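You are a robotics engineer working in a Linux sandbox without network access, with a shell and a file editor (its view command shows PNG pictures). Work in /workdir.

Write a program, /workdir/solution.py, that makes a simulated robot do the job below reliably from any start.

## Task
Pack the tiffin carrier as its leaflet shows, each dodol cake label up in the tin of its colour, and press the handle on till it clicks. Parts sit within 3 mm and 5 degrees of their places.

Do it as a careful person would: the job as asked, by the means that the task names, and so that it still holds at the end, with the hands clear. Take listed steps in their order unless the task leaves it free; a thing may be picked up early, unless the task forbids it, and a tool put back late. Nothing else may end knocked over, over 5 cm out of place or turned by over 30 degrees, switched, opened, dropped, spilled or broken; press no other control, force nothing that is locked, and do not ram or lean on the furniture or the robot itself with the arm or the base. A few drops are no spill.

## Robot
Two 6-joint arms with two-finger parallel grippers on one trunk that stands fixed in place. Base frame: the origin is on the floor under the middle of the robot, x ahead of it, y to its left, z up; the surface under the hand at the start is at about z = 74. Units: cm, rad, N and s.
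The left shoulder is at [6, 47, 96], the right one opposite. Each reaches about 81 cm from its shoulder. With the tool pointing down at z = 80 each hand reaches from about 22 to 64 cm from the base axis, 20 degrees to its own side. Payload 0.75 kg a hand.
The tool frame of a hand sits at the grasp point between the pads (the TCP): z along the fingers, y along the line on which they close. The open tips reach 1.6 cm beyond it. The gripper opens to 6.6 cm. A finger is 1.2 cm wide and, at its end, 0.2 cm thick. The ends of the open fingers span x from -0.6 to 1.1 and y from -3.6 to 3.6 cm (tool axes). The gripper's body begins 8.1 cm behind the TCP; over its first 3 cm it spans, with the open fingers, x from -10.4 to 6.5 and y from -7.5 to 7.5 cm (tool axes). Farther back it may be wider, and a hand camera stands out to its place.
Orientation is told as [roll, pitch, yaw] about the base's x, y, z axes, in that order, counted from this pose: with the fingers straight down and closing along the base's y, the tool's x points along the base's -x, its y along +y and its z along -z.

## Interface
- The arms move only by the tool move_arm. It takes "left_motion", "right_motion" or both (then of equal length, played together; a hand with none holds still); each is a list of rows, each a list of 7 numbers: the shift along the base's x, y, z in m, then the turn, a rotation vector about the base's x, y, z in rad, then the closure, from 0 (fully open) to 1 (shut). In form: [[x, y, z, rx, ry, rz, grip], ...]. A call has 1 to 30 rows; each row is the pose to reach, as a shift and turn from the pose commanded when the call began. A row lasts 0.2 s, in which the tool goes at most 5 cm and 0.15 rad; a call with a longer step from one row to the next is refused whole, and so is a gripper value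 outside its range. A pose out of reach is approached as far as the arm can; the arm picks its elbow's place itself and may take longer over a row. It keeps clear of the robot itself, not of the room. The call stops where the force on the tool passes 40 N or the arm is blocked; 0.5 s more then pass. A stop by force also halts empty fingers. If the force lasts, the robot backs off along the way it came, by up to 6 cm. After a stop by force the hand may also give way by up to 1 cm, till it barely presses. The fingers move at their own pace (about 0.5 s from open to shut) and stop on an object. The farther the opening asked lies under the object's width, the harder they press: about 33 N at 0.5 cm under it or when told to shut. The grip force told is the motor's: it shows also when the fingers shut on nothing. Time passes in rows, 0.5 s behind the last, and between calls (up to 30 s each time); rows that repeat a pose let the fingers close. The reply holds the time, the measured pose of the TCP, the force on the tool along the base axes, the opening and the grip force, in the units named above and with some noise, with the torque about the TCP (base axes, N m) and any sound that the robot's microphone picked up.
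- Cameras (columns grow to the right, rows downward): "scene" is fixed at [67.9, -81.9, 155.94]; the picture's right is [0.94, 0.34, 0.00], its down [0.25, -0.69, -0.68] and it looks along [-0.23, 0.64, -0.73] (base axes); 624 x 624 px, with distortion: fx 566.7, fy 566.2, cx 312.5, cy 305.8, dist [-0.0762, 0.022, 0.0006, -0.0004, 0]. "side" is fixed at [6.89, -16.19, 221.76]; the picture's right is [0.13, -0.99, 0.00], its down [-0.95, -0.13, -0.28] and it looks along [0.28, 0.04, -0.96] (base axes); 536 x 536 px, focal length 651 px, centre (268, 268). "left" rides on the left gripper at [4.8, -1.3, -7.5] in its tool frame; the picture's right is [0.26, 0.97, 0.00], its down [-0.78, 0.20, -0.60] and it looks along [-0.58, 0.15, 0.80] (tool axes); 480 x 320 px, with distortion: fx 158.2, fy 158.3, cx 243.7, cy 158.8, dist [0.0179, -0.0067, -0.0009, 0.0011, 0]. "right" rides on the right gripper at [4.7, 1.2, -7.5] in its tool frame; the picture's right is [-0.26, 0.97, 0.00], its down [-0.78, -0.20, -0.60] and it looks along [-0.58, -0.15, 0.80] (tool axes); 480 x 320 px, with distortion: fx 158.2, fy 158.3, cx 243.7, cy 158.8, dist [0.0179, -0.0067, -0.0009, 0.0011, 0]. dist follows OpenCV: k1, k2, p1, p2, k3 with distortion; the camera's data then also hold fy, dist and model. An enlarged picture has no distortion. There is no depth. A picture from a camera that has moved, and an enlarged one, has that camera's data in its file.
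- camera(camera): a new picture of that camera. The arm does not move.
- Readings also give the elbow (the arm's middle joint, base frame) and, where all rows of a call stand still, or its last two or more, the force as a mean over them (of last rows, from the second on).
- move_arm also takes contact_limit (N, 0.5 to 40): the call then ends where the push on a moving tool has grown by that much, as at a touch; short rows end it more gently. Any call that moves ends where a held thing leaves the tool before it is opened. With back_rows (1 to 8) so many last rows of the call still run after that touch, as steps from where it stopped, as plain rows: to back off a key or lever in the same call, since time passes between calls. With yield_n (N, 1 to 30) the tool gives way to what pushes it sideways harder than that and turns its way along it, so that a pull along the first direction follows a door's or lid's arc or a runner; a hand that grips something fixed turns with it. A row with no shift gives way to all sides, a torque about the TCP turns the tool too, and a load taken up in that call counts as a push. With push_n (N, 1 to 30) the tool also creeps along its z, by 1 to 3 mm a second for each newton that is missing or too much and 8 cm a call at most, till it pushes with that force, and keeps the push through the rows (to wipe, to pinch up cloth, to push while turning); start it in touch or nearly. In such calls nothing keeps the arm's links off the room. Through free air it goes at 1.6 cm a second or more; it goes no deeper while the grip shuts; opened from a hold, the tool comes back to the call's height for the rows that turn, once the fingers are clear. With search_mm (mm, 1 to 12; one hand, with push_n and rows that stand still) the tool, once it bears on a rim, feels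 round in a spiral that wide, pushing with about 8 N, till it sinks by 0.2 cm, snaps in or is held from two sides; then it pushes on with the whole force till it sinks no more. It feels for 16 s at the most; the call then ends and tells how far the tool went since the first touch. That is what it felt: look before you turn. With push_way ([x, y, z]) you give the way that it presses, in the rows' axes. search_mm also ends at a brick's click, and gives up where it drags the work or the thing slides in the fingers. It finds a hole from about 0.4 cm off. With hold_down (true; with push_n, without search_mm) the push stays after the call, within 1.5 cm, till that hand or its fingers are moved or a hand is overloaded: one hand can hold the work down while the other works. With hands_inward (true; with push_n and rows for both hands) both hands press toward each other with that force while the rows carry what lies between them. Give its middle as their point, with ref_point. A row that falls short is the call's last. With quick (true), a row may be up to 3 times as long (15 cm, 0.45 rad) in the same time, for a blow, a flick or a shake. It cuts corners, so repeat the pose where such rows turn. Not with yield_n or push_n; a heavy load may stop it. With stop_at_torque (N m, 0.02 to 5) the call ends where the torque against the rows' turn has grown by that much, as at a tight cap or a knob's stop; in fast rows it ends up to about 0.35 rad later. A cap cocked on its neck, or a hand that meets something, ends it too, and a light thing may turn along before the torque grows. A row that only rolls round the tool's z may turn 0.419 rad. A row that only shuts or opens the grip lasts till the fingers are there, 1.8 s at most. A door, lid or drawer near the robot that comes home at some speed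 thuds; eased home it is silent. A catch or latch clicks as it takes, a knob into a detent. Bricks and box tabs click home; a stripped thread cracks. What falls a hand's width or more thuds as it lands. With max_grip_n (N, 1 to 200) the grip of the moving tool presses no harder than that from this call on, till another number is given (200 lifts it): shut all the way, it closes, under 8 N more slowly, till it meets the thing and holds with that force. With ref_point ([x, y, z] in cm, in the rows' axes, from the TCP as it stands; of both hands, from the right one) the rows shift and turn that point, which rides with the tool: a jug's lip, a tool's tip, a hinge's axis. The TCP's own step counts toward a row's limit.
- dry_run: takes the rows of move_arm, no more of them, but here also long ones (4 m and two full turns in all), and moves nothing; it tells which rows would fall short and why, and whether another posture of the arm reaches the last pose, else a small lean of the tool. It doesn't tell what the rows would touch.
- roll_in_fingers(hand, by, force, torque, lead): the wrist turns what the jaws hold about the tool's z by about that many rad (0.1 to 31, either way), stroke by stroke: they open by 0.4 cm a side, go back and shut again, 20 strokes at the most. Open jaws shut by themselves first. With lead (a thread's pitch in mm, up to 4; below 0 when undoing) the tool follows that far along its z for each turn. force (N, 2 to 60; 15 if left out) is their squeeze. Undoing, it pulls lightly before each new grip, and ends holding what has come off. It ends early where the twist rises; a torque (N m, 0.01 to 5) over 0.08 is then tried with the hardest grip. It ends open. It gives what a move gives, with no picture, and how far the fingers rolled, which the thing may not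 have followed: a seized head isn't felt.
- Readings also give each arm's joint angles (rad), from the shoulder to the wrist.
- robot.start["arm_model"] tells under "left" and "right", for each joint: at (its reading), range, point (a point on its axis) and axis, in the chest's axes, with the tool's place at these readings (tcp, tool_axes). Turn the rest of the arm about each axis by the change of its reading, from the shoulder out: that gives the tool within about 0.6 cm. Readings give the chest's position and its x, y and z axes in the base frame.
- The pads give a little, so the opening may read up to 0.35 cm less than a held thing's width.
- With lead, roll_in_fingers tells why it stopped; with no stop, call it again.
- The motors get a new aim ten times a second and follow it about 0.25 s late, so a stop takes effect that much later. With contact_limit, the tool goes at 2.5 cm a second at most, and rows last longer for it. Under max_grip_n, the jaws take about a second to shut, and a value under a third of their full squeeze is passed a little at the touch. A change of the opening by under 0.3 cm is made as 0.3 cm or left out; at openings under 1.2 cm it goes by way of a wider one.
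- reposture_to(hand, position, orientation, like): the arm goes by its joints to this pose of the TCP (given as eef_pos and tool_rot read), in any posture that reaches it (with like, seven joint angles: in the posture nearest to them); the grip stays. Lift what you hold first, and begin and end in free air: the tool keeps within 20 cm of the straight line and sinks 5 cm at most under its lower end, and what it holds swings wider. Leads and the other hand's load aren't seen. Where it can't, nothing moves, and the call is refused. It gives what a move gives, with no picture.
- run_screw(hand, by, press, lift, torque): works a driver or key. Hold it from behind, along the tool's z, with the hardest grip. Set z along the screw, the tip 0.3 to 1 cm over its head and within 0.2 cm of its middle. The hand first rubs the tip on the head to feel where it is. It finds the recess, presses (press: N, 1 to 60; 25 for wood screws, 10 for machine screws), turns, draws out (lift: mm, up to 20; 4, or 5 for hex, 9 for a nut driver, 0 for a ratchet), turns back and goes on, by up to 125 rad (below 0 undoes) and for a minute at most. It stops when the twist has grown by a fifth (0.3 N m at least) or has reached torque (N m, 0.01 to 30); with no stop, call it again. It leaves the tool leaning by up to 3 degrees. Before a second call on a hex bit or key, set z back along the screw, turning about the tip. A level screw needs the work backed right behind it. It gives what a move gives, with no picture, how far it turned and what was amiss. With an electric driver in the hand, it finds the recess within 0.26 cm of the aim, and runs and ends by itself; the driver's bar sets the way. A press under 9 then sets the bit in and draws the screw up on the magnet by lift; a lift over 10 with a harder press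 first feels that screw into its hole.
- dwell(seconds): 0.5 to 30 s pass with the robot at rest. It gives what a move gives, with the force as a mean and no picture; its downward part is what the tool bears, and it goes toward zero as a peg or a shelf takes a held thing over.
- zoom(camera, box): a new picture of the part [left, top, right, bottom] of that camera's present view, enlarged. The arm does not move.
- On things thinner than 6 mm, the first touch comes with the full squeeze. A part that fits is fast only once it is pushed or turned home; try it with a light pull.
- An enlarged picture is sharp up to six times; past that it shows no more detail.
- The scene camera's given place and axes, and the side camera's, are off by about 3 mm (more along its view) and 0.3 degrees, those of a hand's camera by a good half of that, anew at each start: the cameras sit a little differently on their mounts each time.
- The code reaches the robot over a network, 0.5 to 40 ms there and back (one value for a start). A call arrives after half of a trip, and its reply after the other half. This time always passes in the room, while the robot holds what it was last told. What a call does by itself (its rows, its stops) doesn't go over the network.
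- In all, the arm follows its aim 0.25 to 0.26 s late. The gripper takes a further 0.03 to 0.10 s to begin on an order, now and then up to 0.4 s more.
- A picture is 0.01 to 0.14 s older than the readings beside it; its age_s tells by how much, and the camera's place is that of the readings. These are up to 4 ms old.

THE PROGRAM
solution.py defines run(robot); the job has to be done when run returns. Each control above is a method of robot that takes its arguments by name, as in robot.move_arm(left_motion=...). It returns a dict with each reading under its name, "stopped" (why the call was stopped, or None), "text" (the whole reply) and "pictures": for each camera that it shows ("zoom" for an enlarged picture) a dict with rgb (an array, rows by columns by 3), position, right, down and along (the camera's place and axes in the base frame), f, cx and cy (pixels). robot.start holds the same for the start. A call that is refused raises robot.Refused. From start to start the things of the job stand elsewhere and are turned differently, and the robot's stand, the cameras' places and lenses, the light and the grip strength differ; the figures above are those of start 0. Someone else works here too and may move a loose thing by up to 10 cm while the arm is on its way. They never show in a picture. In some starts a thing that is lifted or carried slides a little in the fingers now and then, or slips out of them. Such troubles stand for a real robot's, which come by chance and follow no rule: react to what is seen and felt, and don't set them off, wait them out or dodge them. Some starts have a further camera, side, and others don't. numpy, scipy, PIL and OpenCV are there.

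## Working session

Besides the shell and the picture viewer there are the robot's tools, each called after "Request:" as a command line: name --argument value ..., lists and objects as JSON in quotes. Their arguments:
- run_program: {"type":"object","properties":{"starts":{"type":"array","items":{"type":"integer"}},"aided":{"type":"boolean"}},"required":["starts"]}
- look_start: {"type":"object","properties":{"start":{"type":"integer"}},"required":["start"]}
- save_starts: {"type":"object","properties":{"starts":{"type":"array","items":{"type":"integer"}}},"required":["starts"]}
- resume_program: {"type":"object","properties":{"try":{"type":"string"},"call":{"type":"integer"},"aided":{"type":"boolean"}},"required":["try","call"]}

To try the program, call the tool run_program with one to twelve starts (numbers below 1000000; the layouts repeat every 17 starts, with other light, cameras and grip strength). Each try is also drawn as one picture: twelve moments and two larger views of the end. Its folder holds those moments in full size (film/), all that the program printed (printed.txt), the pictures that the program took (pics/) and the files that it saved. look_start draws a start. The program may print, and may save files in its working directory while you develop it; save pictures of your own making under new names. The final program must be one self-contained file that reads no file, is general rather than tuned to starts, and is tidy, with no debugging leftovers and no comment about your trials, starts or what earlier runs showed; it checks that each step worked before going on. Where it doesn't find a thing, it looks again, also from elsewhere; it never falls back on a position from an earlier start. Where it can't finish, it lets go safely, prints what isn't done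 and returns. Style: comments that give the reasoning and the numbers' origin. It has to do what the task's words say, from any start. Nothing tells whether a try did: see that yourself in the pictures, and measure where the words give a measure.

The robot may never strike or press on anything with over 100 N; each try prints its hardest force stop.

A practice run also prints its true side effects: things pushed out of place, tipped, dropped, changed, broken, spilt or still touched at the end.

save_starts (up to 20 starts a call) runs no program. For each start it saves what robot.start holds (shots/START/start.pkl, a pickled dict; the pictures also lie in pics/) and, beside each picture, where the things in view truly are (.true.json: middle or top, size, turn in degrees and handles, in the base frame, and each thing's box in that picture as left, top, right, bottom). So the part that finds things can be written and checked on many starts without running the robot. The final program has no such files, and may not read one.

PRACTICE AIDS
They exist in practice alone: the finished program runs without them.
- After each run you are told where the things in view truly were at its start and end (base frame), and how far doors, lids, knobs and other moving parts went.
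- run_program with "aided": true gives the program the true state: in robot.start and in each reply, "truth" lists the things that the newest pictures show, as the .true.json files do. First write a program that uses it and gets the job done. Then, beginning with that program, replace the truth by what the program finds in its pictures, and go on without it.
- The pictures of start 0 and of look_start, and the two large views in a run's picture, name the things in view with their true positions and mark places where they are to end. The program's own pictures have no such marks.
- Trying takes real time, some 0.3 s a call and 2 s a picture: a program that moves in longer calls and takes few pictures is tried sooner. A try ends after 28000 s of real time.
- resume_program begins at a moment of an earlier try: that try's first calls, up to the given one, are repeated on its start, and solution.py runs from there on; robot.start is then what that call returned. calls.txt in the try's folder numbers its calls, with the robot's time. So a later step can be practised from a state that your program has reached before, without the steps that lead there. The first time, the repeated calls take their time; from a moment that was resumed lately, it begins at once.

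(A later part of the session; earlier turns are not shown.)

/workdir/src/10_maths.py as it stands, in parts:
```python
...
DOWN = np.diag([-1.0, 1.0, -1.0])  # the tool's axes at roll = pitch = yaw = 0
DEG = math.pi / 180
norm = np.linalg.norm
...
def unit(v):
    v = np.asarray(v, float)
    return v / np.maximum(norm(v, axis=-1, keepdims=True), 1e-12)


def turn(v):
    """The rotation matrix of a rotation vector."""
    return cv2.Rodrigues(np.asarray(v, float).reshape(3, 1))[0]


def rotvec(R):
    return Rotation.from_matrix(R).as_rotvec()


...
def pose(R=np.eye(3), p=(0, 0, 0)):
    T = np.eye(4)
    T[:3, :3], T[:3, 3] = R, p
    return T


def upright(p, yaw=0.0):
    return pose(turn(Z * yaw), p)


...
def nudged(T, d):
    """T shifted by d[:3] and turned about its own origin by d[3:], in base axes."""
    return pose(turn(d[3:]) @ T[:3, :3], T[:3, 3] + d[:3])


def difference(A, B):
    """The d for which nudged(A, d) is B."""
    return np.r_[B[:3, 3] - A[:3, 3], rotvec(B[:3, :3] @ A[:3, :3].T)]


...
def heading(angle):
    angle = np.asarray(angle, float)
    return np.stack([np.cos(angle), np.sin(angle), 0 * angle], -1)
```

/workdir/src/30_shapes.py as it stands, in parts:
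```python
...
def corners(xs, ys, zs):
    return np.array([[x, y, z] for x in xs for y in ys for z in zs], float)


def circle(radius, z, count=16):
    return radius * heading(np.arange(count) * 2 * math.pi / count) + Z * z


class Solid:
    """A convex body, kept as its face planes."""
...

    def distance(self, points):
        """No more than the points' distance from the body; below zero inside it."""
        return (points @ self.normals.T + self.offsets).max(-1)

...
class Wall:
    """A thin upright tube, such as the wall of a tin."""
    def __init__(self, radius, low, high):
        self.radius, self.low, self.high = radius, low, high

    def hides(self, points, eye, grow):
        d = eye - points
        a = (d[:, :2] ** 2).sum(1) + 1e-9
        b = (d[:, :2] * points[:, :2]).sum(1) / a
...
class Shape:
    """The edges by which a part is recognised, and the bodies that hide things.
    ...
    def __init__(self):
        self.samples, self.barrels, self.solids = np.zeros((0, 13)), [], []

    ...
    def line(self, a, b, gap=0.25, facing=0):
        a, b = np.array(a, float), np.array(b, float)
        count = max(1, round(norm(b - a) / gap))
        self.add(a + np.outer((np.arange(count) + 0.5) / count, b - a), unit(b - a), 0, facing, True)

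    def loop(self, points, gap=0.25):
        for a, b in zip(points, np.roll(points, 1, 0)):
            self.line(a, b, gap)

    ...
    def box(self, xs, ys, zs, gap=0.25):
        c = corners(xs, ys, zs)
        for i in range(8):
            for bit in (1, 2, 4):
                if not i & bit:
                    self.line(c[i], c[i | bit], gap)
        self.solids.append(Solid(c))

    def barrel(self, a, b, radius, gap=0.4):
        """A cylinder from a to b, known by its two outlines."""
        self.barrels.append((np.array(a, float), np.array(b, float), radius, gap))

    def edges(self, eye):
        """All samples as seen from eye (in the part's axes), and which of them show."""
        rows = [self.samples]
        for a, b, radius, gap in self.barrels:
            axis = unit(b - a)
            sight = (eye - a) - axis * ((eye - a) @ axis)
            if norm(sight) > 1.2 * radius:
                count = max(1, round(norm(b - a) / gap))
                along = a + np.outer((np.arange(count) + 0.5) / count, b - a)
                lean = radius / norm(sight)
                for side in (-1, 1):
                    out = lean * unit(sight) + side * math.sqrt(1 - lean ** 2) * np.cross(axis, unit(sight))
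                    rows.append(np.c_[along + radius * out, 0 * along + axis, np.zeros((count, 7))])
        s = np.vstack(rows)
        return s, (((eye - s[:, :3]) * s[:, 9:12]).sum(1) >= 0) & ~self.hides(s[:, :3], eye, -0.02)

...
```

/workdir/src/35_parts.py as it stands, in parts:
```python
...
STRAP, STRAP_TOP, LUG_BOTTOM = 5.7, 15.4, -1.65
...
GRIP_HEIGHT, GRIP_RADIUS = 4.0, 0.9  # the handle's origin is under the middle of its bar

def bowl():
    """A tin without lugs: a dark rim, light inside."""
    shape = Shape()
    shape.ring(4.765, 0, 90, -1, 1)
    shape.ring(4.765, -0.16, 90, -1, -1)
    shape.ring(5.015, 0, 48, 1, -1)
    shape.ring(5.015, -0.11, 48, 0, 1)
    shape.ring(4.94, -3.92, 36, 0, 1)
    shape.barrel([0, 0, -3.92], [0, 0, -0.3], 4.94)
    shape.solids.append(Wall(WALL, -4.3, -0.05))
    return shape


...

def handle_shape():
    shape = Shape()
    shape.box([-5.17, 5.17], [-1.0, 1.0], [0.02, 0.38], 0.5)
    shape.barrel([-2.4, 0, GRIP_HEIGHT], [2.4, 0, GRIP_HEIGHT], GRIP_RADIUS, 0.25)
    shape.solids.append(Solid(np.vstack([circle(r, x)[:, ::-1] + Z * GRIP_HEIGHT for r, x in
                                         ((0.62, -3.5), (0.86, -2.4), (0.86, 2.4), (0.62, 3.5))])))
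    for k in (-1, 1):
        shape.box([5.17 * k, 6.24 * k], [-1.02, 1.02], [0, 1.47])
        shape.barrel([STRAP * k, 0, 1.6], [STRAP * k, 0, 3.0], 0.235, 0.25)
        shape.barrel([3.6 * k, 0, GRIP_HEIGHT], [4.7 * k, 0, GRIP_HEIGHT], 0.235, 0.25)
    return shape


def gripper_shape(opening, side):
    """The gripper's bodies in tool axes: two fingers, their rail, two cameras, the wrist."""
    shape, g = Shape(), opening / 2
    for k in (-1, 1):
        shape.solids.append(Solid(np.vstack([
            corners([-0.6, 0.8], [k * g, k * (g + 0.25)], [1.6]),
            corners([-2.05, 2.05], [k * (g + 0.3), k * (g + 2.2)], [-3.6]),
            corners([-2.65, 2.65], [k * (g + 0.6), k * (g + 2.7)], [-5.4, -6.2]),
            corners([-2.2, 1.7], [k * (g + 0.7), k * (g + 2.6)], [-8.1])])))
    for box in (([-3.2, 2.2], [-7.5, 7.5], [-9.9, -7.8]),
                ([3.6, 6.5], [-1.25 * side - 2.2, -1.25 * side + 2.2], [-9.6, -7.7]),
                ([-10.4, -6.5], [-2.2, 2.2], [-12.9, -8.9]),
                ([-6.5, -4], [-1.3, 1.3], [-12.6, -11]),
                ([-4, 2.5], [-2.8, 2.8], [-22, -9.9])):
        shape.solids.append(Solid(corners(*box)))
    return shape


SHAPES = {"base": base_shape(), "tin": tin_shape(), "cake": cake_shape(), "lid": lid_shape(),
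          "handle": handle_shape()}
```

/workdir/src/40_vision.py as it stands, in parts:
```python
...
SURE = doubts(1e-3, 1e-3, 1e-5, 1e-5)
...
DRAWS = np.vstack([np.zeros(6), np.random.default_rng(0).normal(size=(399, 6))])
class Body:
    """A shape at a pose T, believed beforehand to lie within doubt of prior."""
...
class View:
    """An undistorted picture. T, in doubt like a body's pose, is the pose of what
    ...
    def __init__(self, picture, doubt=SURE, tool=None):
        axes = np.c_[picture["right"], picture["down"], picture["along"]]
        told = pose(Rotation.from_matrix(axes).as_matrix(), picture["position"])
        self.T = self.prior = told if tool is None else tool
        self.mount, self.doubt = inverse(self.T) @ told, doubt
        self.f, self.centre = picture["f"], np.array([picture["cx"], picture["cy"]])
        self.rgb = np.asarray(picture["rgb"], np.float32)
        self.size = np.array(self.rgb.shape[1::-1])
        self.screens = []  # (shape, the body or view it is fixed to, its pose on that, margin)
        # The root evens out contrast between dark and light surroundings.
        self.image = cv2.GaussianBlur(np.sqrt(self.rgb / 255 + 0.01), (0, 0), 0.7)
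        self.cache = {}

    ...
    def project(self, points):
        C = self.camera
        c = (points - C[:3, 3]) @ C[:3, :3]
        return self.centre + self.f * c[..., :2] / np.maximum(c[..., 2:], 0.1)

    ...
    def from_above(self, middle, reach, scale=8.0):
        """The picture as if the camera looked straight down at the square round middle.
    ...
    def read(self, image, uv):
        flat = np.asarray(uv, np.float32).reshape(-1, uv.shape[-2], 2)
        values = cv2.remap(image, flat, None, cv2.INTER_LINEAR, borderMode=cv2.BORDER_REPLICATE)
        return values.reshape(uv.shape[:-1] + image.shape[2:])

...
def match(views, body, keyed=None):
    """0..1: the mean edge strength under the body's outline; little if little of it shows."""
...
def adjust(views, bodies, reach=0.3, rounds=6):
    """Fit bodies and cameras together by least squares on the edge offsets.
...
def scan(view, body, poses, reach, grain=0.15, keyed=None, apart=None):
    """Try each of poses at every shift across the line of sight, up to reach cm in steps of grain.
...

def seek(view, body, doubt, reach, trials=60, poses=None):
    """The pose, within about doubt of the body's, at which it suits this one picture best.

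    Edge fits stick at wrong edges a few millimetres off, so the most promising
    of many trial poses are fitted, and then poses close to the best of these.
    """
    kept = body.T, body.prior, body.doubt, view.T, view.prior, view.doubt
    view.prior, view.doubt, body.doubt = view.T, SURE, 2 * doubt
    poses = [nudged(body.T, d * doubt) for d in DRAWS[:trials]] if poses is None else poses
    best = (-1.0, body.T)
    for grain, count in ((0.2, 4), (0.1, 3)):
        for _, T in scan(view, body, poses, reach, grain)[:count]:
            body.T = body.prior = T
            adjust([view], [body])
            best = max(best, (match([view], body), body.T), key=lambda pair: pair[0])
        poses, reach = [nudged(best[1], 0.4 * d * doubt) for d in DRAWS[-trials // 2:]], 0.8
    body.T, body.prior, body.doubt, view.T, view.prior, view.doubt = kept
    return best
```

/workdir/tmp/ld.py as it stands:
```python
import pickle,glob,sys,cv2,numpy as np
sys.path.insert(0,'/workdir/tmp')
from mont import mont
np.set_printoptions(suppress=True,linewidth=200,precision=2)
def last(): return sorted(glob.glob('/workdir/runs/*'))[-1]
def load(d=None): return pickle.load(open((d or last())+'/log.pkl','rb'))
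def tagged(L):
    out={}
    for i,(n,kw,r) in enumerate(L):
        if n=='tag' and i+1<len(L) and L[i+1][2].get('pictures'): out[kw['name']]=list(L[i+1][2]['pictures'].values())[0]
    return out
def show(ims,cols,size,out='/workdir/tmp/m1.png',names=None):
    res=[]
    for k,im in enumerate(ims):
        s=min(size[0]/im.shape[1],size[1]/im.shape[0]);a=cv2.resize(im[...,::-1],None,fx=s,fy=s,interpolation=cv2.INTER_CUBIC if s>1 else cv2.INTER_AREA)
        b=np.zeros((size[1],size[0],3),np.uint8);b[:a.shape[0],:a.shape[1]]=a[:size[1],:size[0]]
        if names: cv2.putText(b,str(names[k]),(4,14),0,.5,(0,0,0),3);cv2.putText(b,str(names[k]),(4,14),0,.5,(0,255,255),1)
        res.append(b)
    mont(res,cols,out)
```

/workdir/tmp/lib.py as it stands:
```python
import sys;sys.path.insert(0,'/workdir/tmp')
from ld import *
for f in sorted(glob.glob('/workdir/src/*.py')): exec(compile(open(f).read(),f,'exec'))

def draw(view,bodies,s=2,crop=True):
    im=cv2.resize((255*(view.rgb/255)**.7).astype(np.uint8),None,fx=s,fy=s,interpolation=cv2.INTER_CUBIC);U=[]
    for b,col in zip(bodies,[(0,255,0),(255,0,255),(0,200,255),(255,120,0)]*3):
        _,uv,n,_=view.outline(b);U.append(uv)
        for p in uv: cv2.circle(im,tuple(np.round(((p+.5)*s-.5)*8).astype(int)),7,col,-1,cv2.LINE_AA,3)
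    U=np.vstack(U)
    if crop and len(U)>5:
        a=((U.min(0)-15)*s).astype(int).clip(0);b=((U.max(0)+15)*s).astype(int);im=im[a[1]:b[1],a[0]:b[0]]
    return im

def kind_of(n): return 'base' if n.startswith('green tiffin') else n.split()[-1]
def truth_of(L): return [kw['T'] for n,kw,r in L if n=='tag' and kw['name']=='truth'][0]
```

View /workdir/tmp/m1.png

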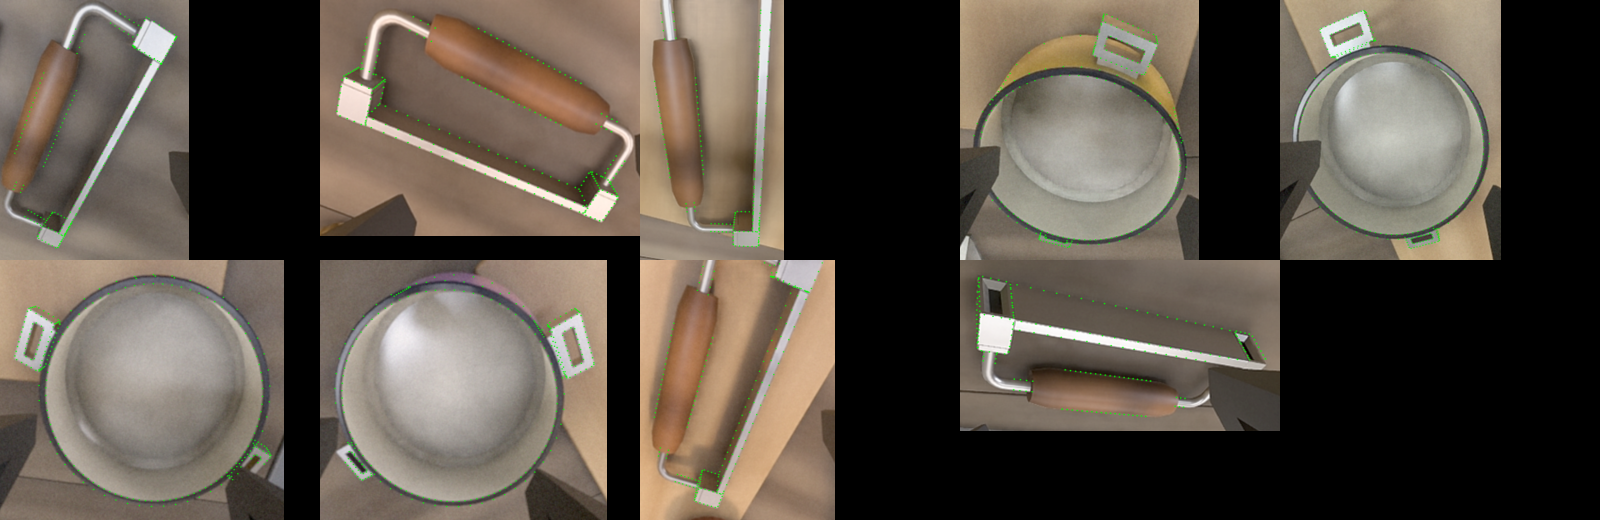

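```bash
cd /workdir; python3 - <<'E'
s=open('src/30_shapes.py').read()
s=s.replace('''    def barrel(self, a, b, radius, gap=0.4):
        """A cylinder from a to b, known by its two outlines."""
        self.barrels.append((np.array(a, float), np.array(b, float), radius, gap))
''','''    def barrel(self, a, b, radius, gap=0.4, end_radius=None):
        """A cylinder or slim cone from a to b, known by its two outlines."""
        a, b = np.array(a, float), np.array(b, float)
        count, growth = max(1, round(norm(b - a) / gap)), (end_radius or radius) - radius
        share = (np.arange(count)[:, None] + 0.5) / count
        rows = np.c_[a + share * (b - a), 0 * share + unit(b - a), radius + share * growth,
                     0 * share + growth / norm(b - a)]
        self.barrels = np.vstack([self.barrels, rows])
''')
s=s.replace("np.zeros((0, 13)), [], []","np.zeros((0, 13)), np.zeros((0, 8)), []")
a=s.index("        rows = [self.samples]");b=s.index("        return s, (((eye")
s=s[:a]+'''        middle, axis, radius, flare = np.split(self.barrels, [3, 6, 7], 1)
        sight = np.cross(axis, np.cross(eye - middle, axis))
        lean = (radius / norm(sight, axis=1, keepdims=True)).clip(0, 1)
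        outs = [lean * unit(sight) + side * np.sqrt(1 - lean ** 2) * np.cross(axis, unit(sight)) for side in (-1, 1)]
        s = np.vstack([self.samples] + [np.c_[middle + radius * out, axis + flare * out, np.zeros((len(out), 7))]
                                        for out in outs])
'''+s[b:]
s=s.replace('''    def edges(self, eye):''','''    def include(self, other, height):
        """Take in another shape, raised by height."""
        self.samples = np.vstack([self.samples, other.samples + height * np.eye(13)[2]])
        self.barrels = np.vstack([self.barrels, other.barrels + height * np.eye(8)[2]])
        self.solids += [solid.raised(height) for solid in other.solids]

    def edges(self, eye):''')
s=s.replace('''    def distance(self, points):''','''    def raised(self, height):
        return Solid(self.vertices + Z * height)

    def distance(self, points):''')
s=s.replace('''        self.radius, self.low, self.high = radius, low, high
''','''        self.radius, self.low, self.high = radius, low, high

    def raised(self, height):
        return Wall(self.radius, self.low + height, self.high + height)
''')
open('src/30_shapes.py','w').write(s)
s=open('src/35_parts.py').read()
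a=s.index('def handle_shape');b=s.index('def gripper_shape')
s=s[:a]+'''def handle_shape():
    shape = Shape()
    top = Z * GRIP_HEIGHT
    shape.box([-5.17, 5.17], [-1.0, 1.0], [0.02, 0.38], 0.5)
    shape.barrel(top - 2.5 * X, top + 2.5 * X, GRIP_RADIUS, 0.2)
    shape.solids.append(Solid(np.vstack([circle(r, x)[:, ::-1] + top for r, x in
                                         ((0.62, -3.55), (0.86, -2.5), (0.86, 2.5), (0.62, 3.55))])))
    for k in (-1, 1):
        shape.box([5.17 * k, 6.24 * k], [-1.02, 1.02], [0, 1.47], 0.3)
        shape.barrel(top + 2.6 * k * X, top + 3.6 * k * X, GRIP_RADIUS, 0.2, 0.66)
        shape.loop(circle(0.66, 3.6 * k)[:, ::-1] + top)
        bend = [[k * (4.7 + math.sin(a)), 0, 3.0 + math.cos(a)] for a in np.linspace(0, math.pi / 2, 5)]
        rod = [top + 3.7 * k * X, *bend, [STRAP * k, 0, 1.6]]
        for a, b in zip(rod, rod[1:]):
            shape.barrel(a, b, 0.235, 0.2)
    return shape


'''+s[b:]
open('src/35_parts.py','w').write(s)
s=open('src/40_vision.py').read()
s=s.replace('''        # The root evens out contrast between dark and light surroundings.
        self.image = cv2.GaussianBlur(np.sqrt(self.rgb / 255 + 0.01), (0, 0), 0.7)
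''','''        # The root evens out contrast between dark and light surroundings. Colour is
        # tripled, as wood on wood differs in little else, and smoothed more, being grainier.
        root = np.sqrt(self.rgb / 255 + 0.01)
        self.image = (cv2.GaussianBlur(root, (0, 0), 0.7)
                      + 2 * cv2.GaussianBlur(root - root.mean(2, keepdims=True), (0, 0), 1.3))
''')
open('src/40_vision.py','w').write(s)
E
python3 tmp/b6.py | grep -E 'han |cake|dod|10 left'; python3 - <<'E'
import json,numpy as np,glob,pickle
for s in range(17):
    T={}
    for f in glob.glob(f'/workdir/shots/{s}/pics/*scene*.true.json'):
        j=json.load(open(f)); j=j if isinstance(j,list) else j.get('things',j)
        for t in (j if isinstance(j,list) else j.values()): T[t['name']]=t
    st=pickle.load(open(f'/workdir/shots/{s}/start.pkl','rb'));c=st['pictures']['scene']
    g=lambda n:(T[n]['centre'][:2],T[n]['yaw']) if n in T else None
    print(s,g('green tiffin tin'),T['green tiffin tin']['foot_top_z'][0],g('tiffin tin board'),g('tiffin cake board'),np.round(c['position']),round(c['f']),c['rgb'].shape[:2],'side' in st['pictures'],st['chest position'])
E
```

```text
 0 right:green dodo scene 0.76 tilt 1.3/0 hand [0.77 0.77 0.77 0.77] spread 0.01 0.8 0.14s
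 0 right:yellow dod scene 0.74 tilt 0.4/0 hand [0.82 0.82 0.82 0.82] spread 0.0 0.3 0.14s
 0 right:tiffin han scene 0.64 tilt 92.4/92 hand [0.6  0.62 0.62 0.62] spread 0.2 13.6 0.21s
 2 right:green dodo scene 0.78 tilt 12.8/12 hand [0.77 0.77 0.77 0.77] spread 0.02 0.6 0.15s
 2 right:tiffin han scene 0.66 tilt 92.2/92 hand [0.64 0.64 0.64 0.64] spread 0.12 3.2 0.22s
 6 right:tiffin han scene 0.64 tilt 91.4/92 hand [0.69 0.69 0.69 0.69] spread 0.02 0.3 0.20s
10 left:yellow tiff scene 0.82 tilt 0.1/0 hand [0.67 0.67 0.67 0.67] spread 0.0 0.1 0.18s
10 left:purple tiff scene 0.81 tilt 5.7/6 hand [0.67 0.67 0.67 0.67] spread 0.0 0.1 0.18s
10 right:tiffin han scene 0.65 tilt 92.4/92 hand [0.63 0.63 0.63 0.63] spread 0.01 0.1 0.20s
12 right:tiffin han scene 0.65 tilt 91.7/92 hand [0.61 0.63 0.61 0.61] spread 0.06 0.7 0.20s
0 ([49.0, -6.4], -102.0) 74.0 ([44.4, 22.4], -91.0) ([46.5, -35.7], -92.0) [ 68. -82. 156.] 567 (624, 624) True [-0.0, -0.01, 96.0]
1 ([44.5, -2.0], -90.0) 74.0 ([44.1, 25.6], -89.0) ([41.6, -32.0], -90.0) [ 76. -62. 156.] 539 (624, 624) True [-0.01, 0.0, 96.0]
2 ([55.6, -7.6], -77.0) 74.0 ([53.1, 24.0], -90.0) ([50.6, -38.0], -86.0) [  -6. -125.  211.] 778 (624, 624) True [0.01, 0.01, 96.01]
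3 ([52.1, 2.9], -106.0) 74.0 ([48.2, 30.2], -91.0) ([48.0, -27.3], -92.0) [  12. -106.  160.] 778 (624, 624) True [-0.01, 0.0, 95.99]
4 ([49.3, 0.7], -79.0) 74.0 ([46.6, 33.5], -90.0) ([47.1, -26.2], -95.0) [  7. -90. 181.] 778 (624, 624) True [-0.0, -0.01, 96.0]
5 ([45.5, -2.3], -103.0) 74.0 ([41.5, 26.4], -90.0) ([41.5, -33.7], -99.0) [ 73. -75. 154.] 574 (624, 624) True [0.02, 0.01, 95.98]
6 ([42.3, 6.3], -74.0) 74.0 ([42.2, 37.2], -99.0) ([43.7, -24.4], -96.0) [ 12. -49. 169.] 558 (624, 624) True [0.01, -0.01, 96.01]
7 ([44.5, -7.0], -90.0) 74.0 ([42.8, 23.3], -92.0) ([44.7, -38.6], -96.0) [ 87. -65. 157.] 524 (624, 624) True [0.02, 0.01, 96.0]
8 ([42.1, -1.0], -71.0) 74.0 ([42.0, 27.5], -90.0) ([44.7, -33.8], -99.0) [-12. -81. 190.] 696 (624, 624) True [0.03, -0.01, 95.99]
9 ([49.5, -7.0], -90.0) 74.0 ([49.2, 21.9], -99.0) ([48.8, -36.1], -90.0) [ 99.  51. 143.] 519 (624, 624) True [0.01, -0.01, 96.0]
10 ([52.4, 5.4], -95.0) 74.0 ([45.1, 29.9], -87.0) ([45.7, -26.1], -88.0) [ -3. -78. 186.] 694 (624, 624) True [0.0, -0.0, 96.0]
11 ([47.2, 0.2], -82.0) 74.0 ([39.7, 29.0], -87.0) ([42.2, -34.4], -84.0) [ 19. -84. 149.] 558 (624, 624) True [0.02, -0.01, 96.01]
12 ([42.4, -4.3], -90.0) 74.0 ([40.1, 26.5], -86.0) ([42.0, -31.5], -90.0) [ 70.  52. 164.] 528 (624, 624) True [-0.01, 0.0, 95.99]
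13 ([48.9, 3.6], -96.0) 74.0 ([47.0, 30.7], -96.0) None [  3. -63. 172.] 514 (624, 624) True [0.01, 0.01, 95.98]
14 ([50.7, -0.2], -98.0) 74.0 ([47.4, 26.8], -87.0) ([46.5, -30.7], -91.0) [ 11. -81. 150.] 568 (624, 624) True [-0.0, -0.0, 96.01]
15 ([45.3, -5.1], -103.0) 74.0 ([43.6, 23.3], -89.0) ([43.7, -38.0], -88.0) [   0. -103.  180.] 751 (624, 624) True [0.01, 0.02, 96.01]
16 ([49.8, -7.9], -104.0) 74.0 ([45.0, 22.1], -82.0) ([47.3, -36.4], -90.0) [ 20. -89. 141.] 598 (624, 624) True [-0.0, -0.02, 96.01]
```

View /workdir/tmp/m1.png

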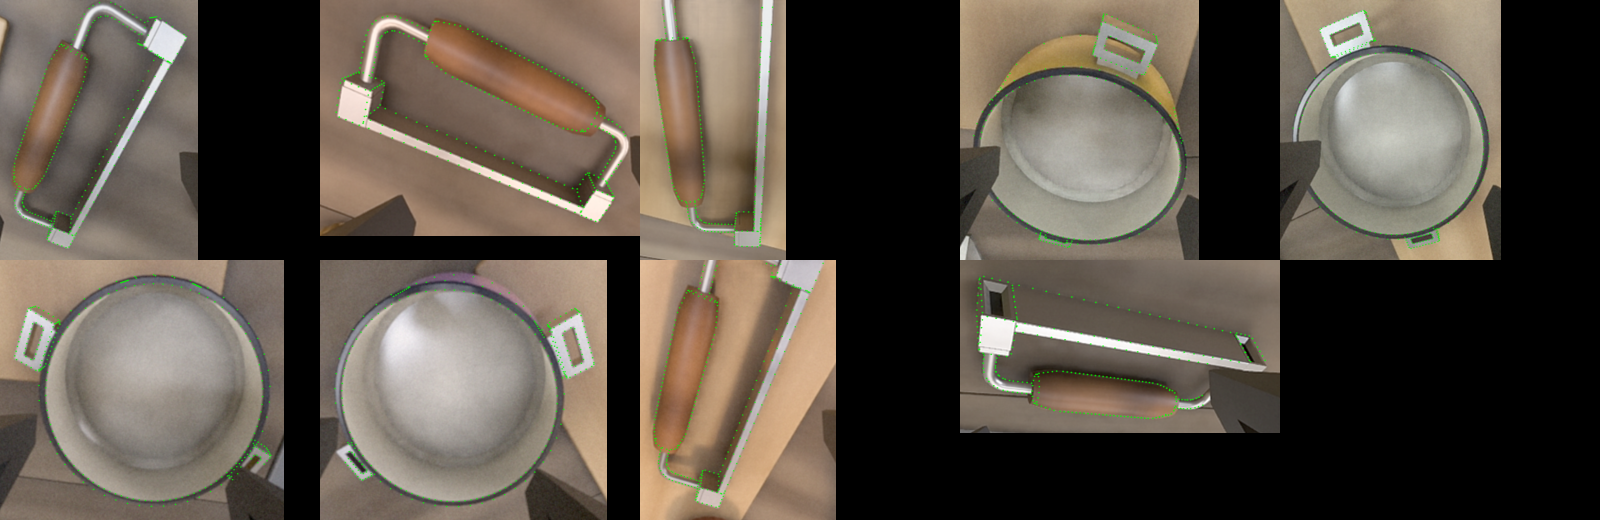

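```bash
cd /workdir; python3 - <<'E'
s=open('src/40_vision.py').read()
a=s.index('def seek(')
s=s[:a]+'''def seek(view, body, doubt, reach, trials=60):
    """The score and the pose, within about doubt of the body's, that suit this one picture best.

    Edge fits stick at wrong edges a few millimetres off, so the most promising
    of many trial poses are fitted, and then poses close to the best of these.
    """
    kept = body.T, body.prior, body.doubt, view.T, view.prior, view.doubt
    guess, view.prior, view.doubt, body.doubt = body.T, view.T, SURE, doubt
    poses, fits = [nudged(guess, d * doubt) for d in DRAWS[:trials]], []
    for grain, count in ((0.2, 4), (0.1, 3)):
        for _, T in scan(view, body, poses, reach, grain)[:count]:
            body.T, body.prior = T, pose(guess[:3, :3], T[:3, 3])
            adjust([view], [body])
            unlikely = ((difference(guess, body.T) / doubt)[3:] ** 2).sum()
            fits.append((match([view], body) - 0.003 * unlikely, body.T))
        best = max(fits, key=lambda fit: fit[0])
        poses, reach = [nudged(best[1], 0.4 * d * doubt) for d in DRAWS[-trials // 2:]], 0.8
    body.T, body.prior, body.doubt, view.T, view.prior, view.doubt = kept
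    return best


def best_spin(view, body, span):
    """The body's pose when turned about its own axis, by up to span, to suit its keyed edges."""
    turns = [body.T @ pose(turn(Z * a)) for a in np.arange(-span, span, 2 * DEG)]
    found = scan(view, body, turns, 0.3, 0.07, keyed=True)[0][1]
    return pose(found[:3, :3], body.T[:3, 3])


'''
open('src/40_vision.py','w').write(s)
s=open('src/35_parts.py').read()
s=s.replace("shape.barrel(a, b, 0.235, 0.2)","shape.barrel(a, b, 0.235)")
s=s.replace('''SHAPES = {''','''def board_shape():
    shape = Shape()
    shape.loop(corners([-BOARD[0], BOARD[0]], [-BOARD[1], BOARD[1]], [0])[[0, 1, 3, 2]], 0.5)
    return shape


SHAPES = {"board": board_shape(), ''')
s=s.replace('''

def bowl''','''BOARD = np.array([15.0, 12.5, 0.8])  # half its length, half its width, its thickness
TABLE = 74.0


def bowl''')
open('src/35_parts.py','w').write(s)
E
cat > tmp/b7.py <<'E'
exec(open('/workdir/tmp/lib.py').read());import time
LIE=dict(base=4.5,tin=4.5,cake=2.6,lid=.6,handle=1.0,board=.4)
def lying(kind):
    if kind=='handle': return [turn(Z*a)@turn(X*(math.pi/2+r)) for a in np.arange(48)*7.5*DEG for r in (0,-12*DEG,12*DEG)]
    if kind=='board': return [turn(Z*a) for a in np.arange(90)*2*DEG]
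    m=18*DEG if kind=='cake' else 10*DEG
    return [np.eye(3)]+[turn(heading(a*2*math.pi/n)*t) for n,t in ((6,m/2),(12,m)) for a in range(n)]
for s in (0,2,6,9,10,12):
    L=load(f'/workdir/runs/008_start{s}');t=tagged(L);T=truth_of(L);C={};t0=time.time()
    for k,y in enumerate((-40,0,35)):
        v=View(t[f'tile{k}']);top=v.from_above(np.array([48,y,76.]),32)
        for kind in ('tin','lid','cake','handle','board'):
            p=[48,y,74.4+LIE[kind]];b=Body(SHAPES[kind],upright(p))
            for sc,P in scan(top,b,[pose(R,p) for R in lying(kind)],25,.25,None if kind in('handle','board') else False,3)[:8]: C.setdefault(kind,[]).append((sc,P))
    print(s,round(time.time()-t0,1))
    for kind,c in C.items():
        c.sort(key=lambda p:-p[0]);out=[];o=[]
        for sc,P in c:
            if all(norm(P[:2,3]-q)>3 for q in out):
                out.append(P[:2,3]);ctr=P[:3,3]+(2.45*P[:3,2] if kind=='handle' else 0);n=min(T,key=lambda n:norm(T[n]['centre'][:2]-ctr[:2]));d=norm(T[n]['centre'][:2]-ctr[:2])
                o.append(f"{sc:.2f}:"+(f"{n[0]}{kind_of(n)[:3]}{d:.1f}" if d<3 else f"({P[0,3]:.0f},{P[1,3]:.0f})"))
        print('  ',kind,' '.join(o[:dict(tin=6,cake=7,board=4).get(kind,3)]))
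E
python3 tmp/b7.py
```

```text
0 2.2
   tin 0.77:rtin0.2 0.73:ytin0.3 0.62:ptin0.7 0.58:gbas1.1 0.50:tlid1.7 0.36:(59,27)
   lid 0.73:tlid0.2 0.57:(37,11) 0.56:(58,37)
   cake 0.62:rcak0.5 0.58:gcak0.5 0.57:pcak0.1 0.48:ycak1.0 0.36:rtin2.0 0.34:ytin2.2 0.31:(45,12)
   handle 0.50:than1.0 0.43:(27,-30) 0.43:(32,-31)
   board 0.59:tboa0.5 0.48:(42,49) 0.46:tboa0.7 0.42:(46,-42)
2 2.1
   tin 0.74:ytin1.0 0.72:rtin1.0 0.63:ptin1.6 0.56:(50,-55) 0.53:gbas1.8 0.26:(34,35)
   lid 0.77:tlid0.6 0.54:(42,32) 0.53:(58,36)
   cake 0.61:rcak0.7 0.60:pcak0.7 0.60:ycak1.4 0.57:gcak0.9 0.37:ytin2.6 0.36:rtin2.7 0.32:(26,34)
   handle 0.52:than1.0 0.42:(30,41) 0.40:(30,-40)
   board 0.55:tboa1.0 0.54:tboa1.5 0.43:(46,23) 0.40:(46,49)
6 2.0
   tin 0.75:rtin0.3 0.71:ytin0.5 0.71:ptin0.4 0.56:gbas0.6 0.55:tlid1.0 0.32:(52,-34)
   lid 0.75:tlid0.1 0.57:(55,42) 0.56:(35,48)
   cake 0.61:rcak0.2 0.59:gcak0.3 0.57:ycak0.4 0.57:pcak0.5 0.33:ytin2.7 0.32:than2.9 0.32:rtin2.0
   handle 0.50:than0.3 0.43:(31,-25) 0.42:(66,-8)
   board 0.61:tboa0.3 0.54:tboa0.3 0.42:(49,38) 0.41:(52,-0)
9 2.1
   tin 0.74:rtin0.7 0.66:ptin0.8 0.65:ytin0.3 0.57:gbas0.1 0.51:(37,-13) 0.28:pcak2.6
   lid 0.61:tlid0.6 0.57:(40,11) 0.56:(41,25)
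   cake 0.56:rcak1.7 0.54:gcak1.8 0.54:ycak0.1 0.53:pcak1.3 0.31:tlid2.4 0.31:tlid2.8 0.30:(50,37)
   handle 0.51:than0.2 0.45:(45,39) 0.45:(41,40)
   board 0.54:tboa1.0 0.47:tboa0.2 0.45:(41,27) 0.40:(42,52)
10 2.0
   tin 0.72:rtin0.9 0.71:ytin0.7 0.69:ptin0.1 0.59:gbas0.5 0.55:tlid2.1 0.26:(30,39)
   lid 0.77:tlid0.3 0.54:(41,43) 0.53:(36,16)
   cake 0.58:pcak0.7 0.57:rcak0.5 0.56:ycak0.5 0.55:gcak0.3 0.33:ytin1.3 0.33:gbas2.6 0.32:than2.9
   handle 0.49:than0.3 0.42:than1.3 0.39:(24,-25)
   board 0.57:tboa0.3 0.48:tboa0.3 0.43:(45,36) 0.43:rtin2.4
12 2.0
   tin 0.73:rtin0.6 0.70:ytin0.7 0.61:ptin0.3 0.56:(44,-36) 0.55:gbas0.9 0.30:(72,50)
   lid 0.79:tlid0.4 0.56:rtin2.3 0.54:ytin1.1
   cake 0.59:rcak0.5 0.58:pcak0.9 0.56:gcak0.9 0.51:ycak0.8 0.34:ptin1.0 0.30:(34,42) 0.30:(45,42)
   handle 0.49:than0.9 0.44:(58,45) 0.42:(69,-16)
   board 0.67:tboa0.7 0.55:tboa0.7 0.50:(40,32) 0.47:(49,30)
```

```bash
cd /workdir; cat > tmp/b8.py <<'E'
exec(open('/workdir/tmp/lib.py').read())
def und(st,hand,k=3):
    p=dict(st['pictures'][hand]);K=np.array([[p['f'],0,p['cx']],[0,p.get('fy',p['f']),p['cy']],[0,0,1]]);f=p['f']*k
    K2=np.array([[f,0,400.],[0,f,150.],[0,0,1]]);m=cv2.initUndistortRectifyMap(K,np.array(p.get('dist',[0]*5),float),None,K2,(800,400),cv2.CV_32FC1)
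    p.update(rgb=cv2.remap(p['rgb'],*m,cv2.INTER_CUBIC),f=f,cx=400,cy=150)
    T=pose(Rotation.from_euler('xyz',st[hand+'_tool_rot']).as_matrix()@DOWN,st[hand+'_eef_pos'])
    return View(p,SURE,T)
if __name__=='__main__':
  ims=[]
  for s in (0,3,9):
    st=pickle.load(open(f'/workdir/shots/{s}/start.pkl','rb'))
    if s==0: print({k:v for k,v in st['pictures']['right'].items() if k!='rgb'})
    for hand in ('left','right'):
        v=und(st,hand);print(s,hand,v.mount[:3,3],rotvec(v.mount[:3,:3])/DEG,st[hand+'_opening']);sh=Shape()
        for k in(-1,1):
            sh.loop([[-.6,k*3.3,1.6],[.8,k*3.3,1.6],[.8,k*3.55,1.6],[-.6,k*3.55,1.6]],.1);sh.line([-.6,k*3.3,1.6],[-2.05,k*3.6,-3.6]);sh.line([.8,k*3.55,1.6],[2.05,k*5.5,-3.6]);sh.line([.8,k*3.3,1.6],[2.05,k*3.6,-3.6])
        ims.append(draw(v,[Body(sh,v.T)],1,False))
  show(ims,2,(800,400))
E
python3 tmp/b8.py
```

```text
{'position': array([ 32.37, -17.73, 109.35]), 'right': array([ 0.25,  0.97, -0.01]), 'down': array([ 0.78, -0.2 ,  0.59]), 'along': array([ 0.57, -0.16, -0.81]), 'f': 158.2, 'cx': 243.7, 'cy': 158.8, 'fy': 158.3, 'dist': array([ 0.02, -0.01, -0.  ,  0.  ,  0.  ]), 'model': 'radial', 'age_s': 0.112}
0 left [ 4.82 -1.31 -7.55] [-31.18 -23.94  72.47] 6.6
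0 right [ 4.79  1.33 -7.59] [-25.65 -33.32 100.74] 6.6
3 left [ 4.7  -1.28 -7.54] [-31.13 -23.9   72.46] 6.61
3 right [ 4.8   1.2  -7.55] [-25.6  -33.31 100.83] 6.61
9 left [ 4.68 -1.22 -7.57] [-31.14 -23.91  72.47] 6.6
9 right [ 4.7   1.13 -7.56] [-25.75 -33.25 100.77] 6.6
```

View /workdir/tmp/m1.png

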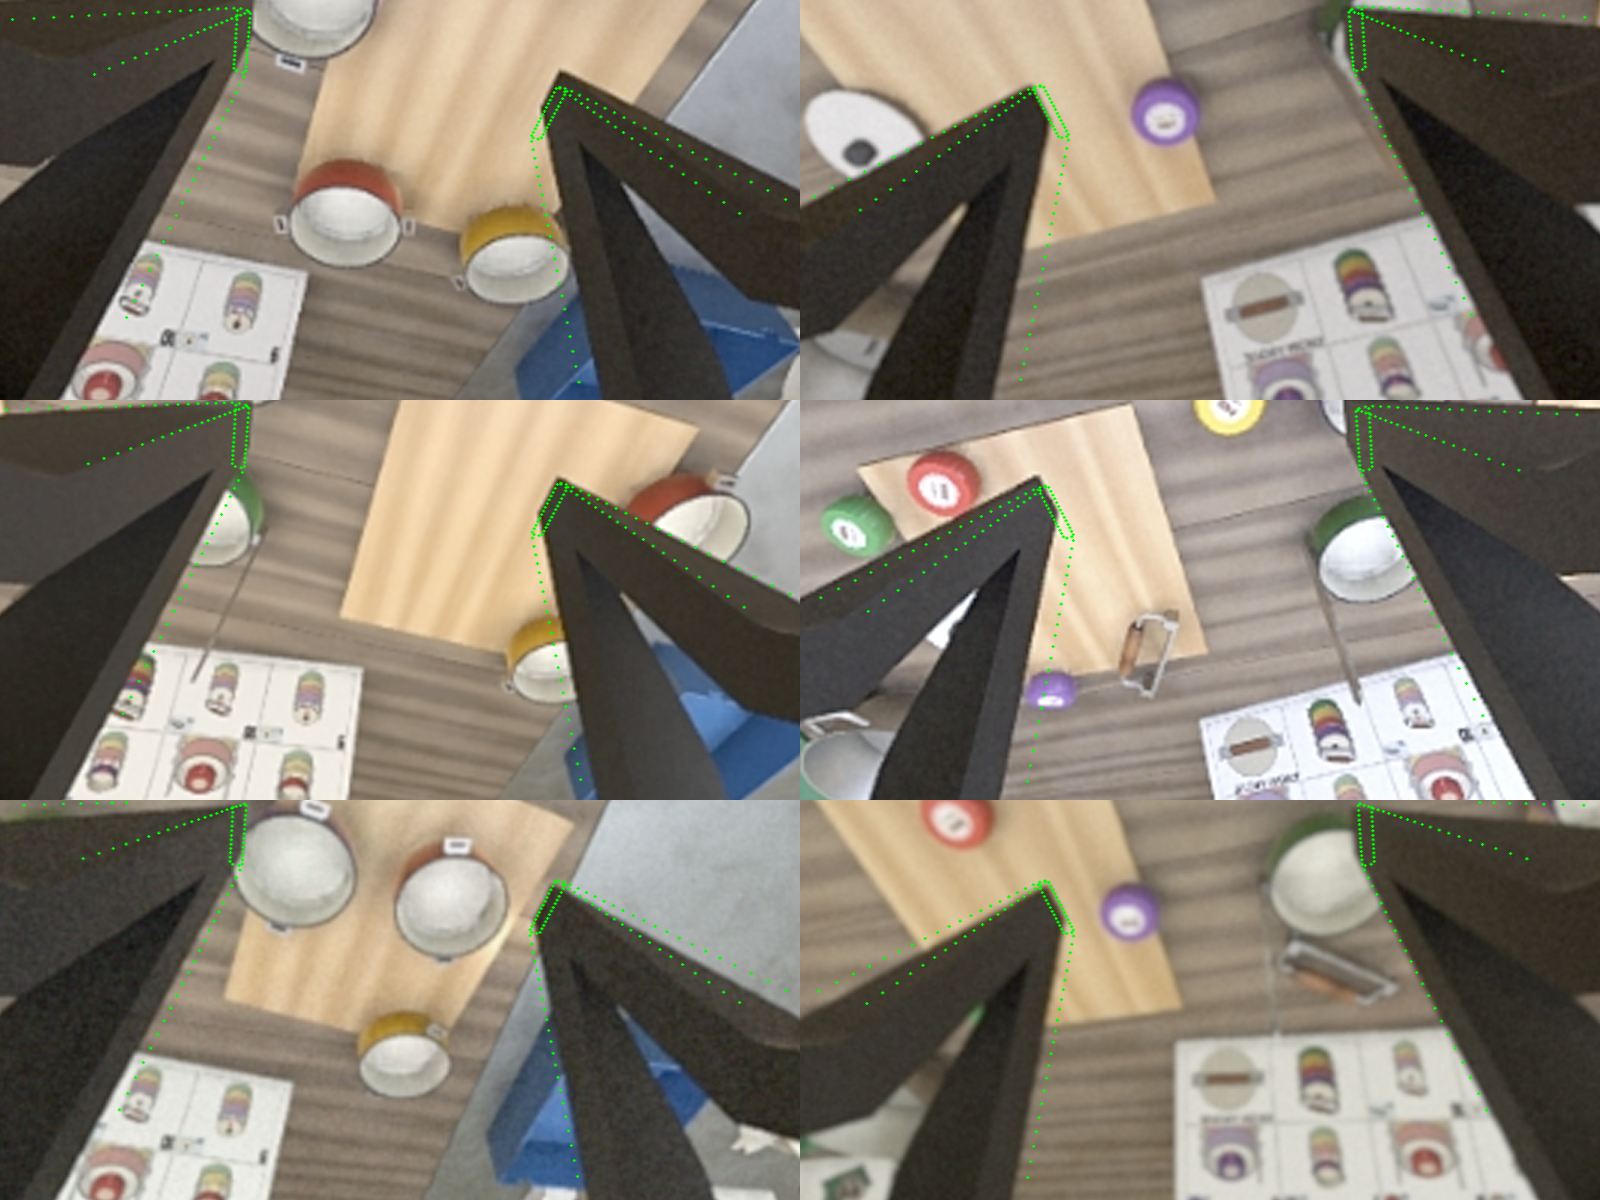

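```bash
cd /workdir; cat > tmp/b9.py <<'E'
exec(open('/workdir/tmp/lib.py').read())
ims=[]
for s in (0,2,6,9,10,12):
    L=load(f'/workdir/runs/008_start{s}');t=tagged(L)
    v=View(t['full']);top=v.from_above(np.array([50,-5,74.]),72,4);im=top.rgb.astype(np.uint8).copy()
    for y,r in((-47,53),(-47,58),(47,66)):
        c=top.project(np.array([6,y,74.]));cv2.circle(im,(int(c[0]),int(c[1])),4*r,(255,0,255),1)
    ims.append(im[130:430])
show(ims,2,(720,375))
E
python3 tmp/b9.py
```

```text
(no output)
```

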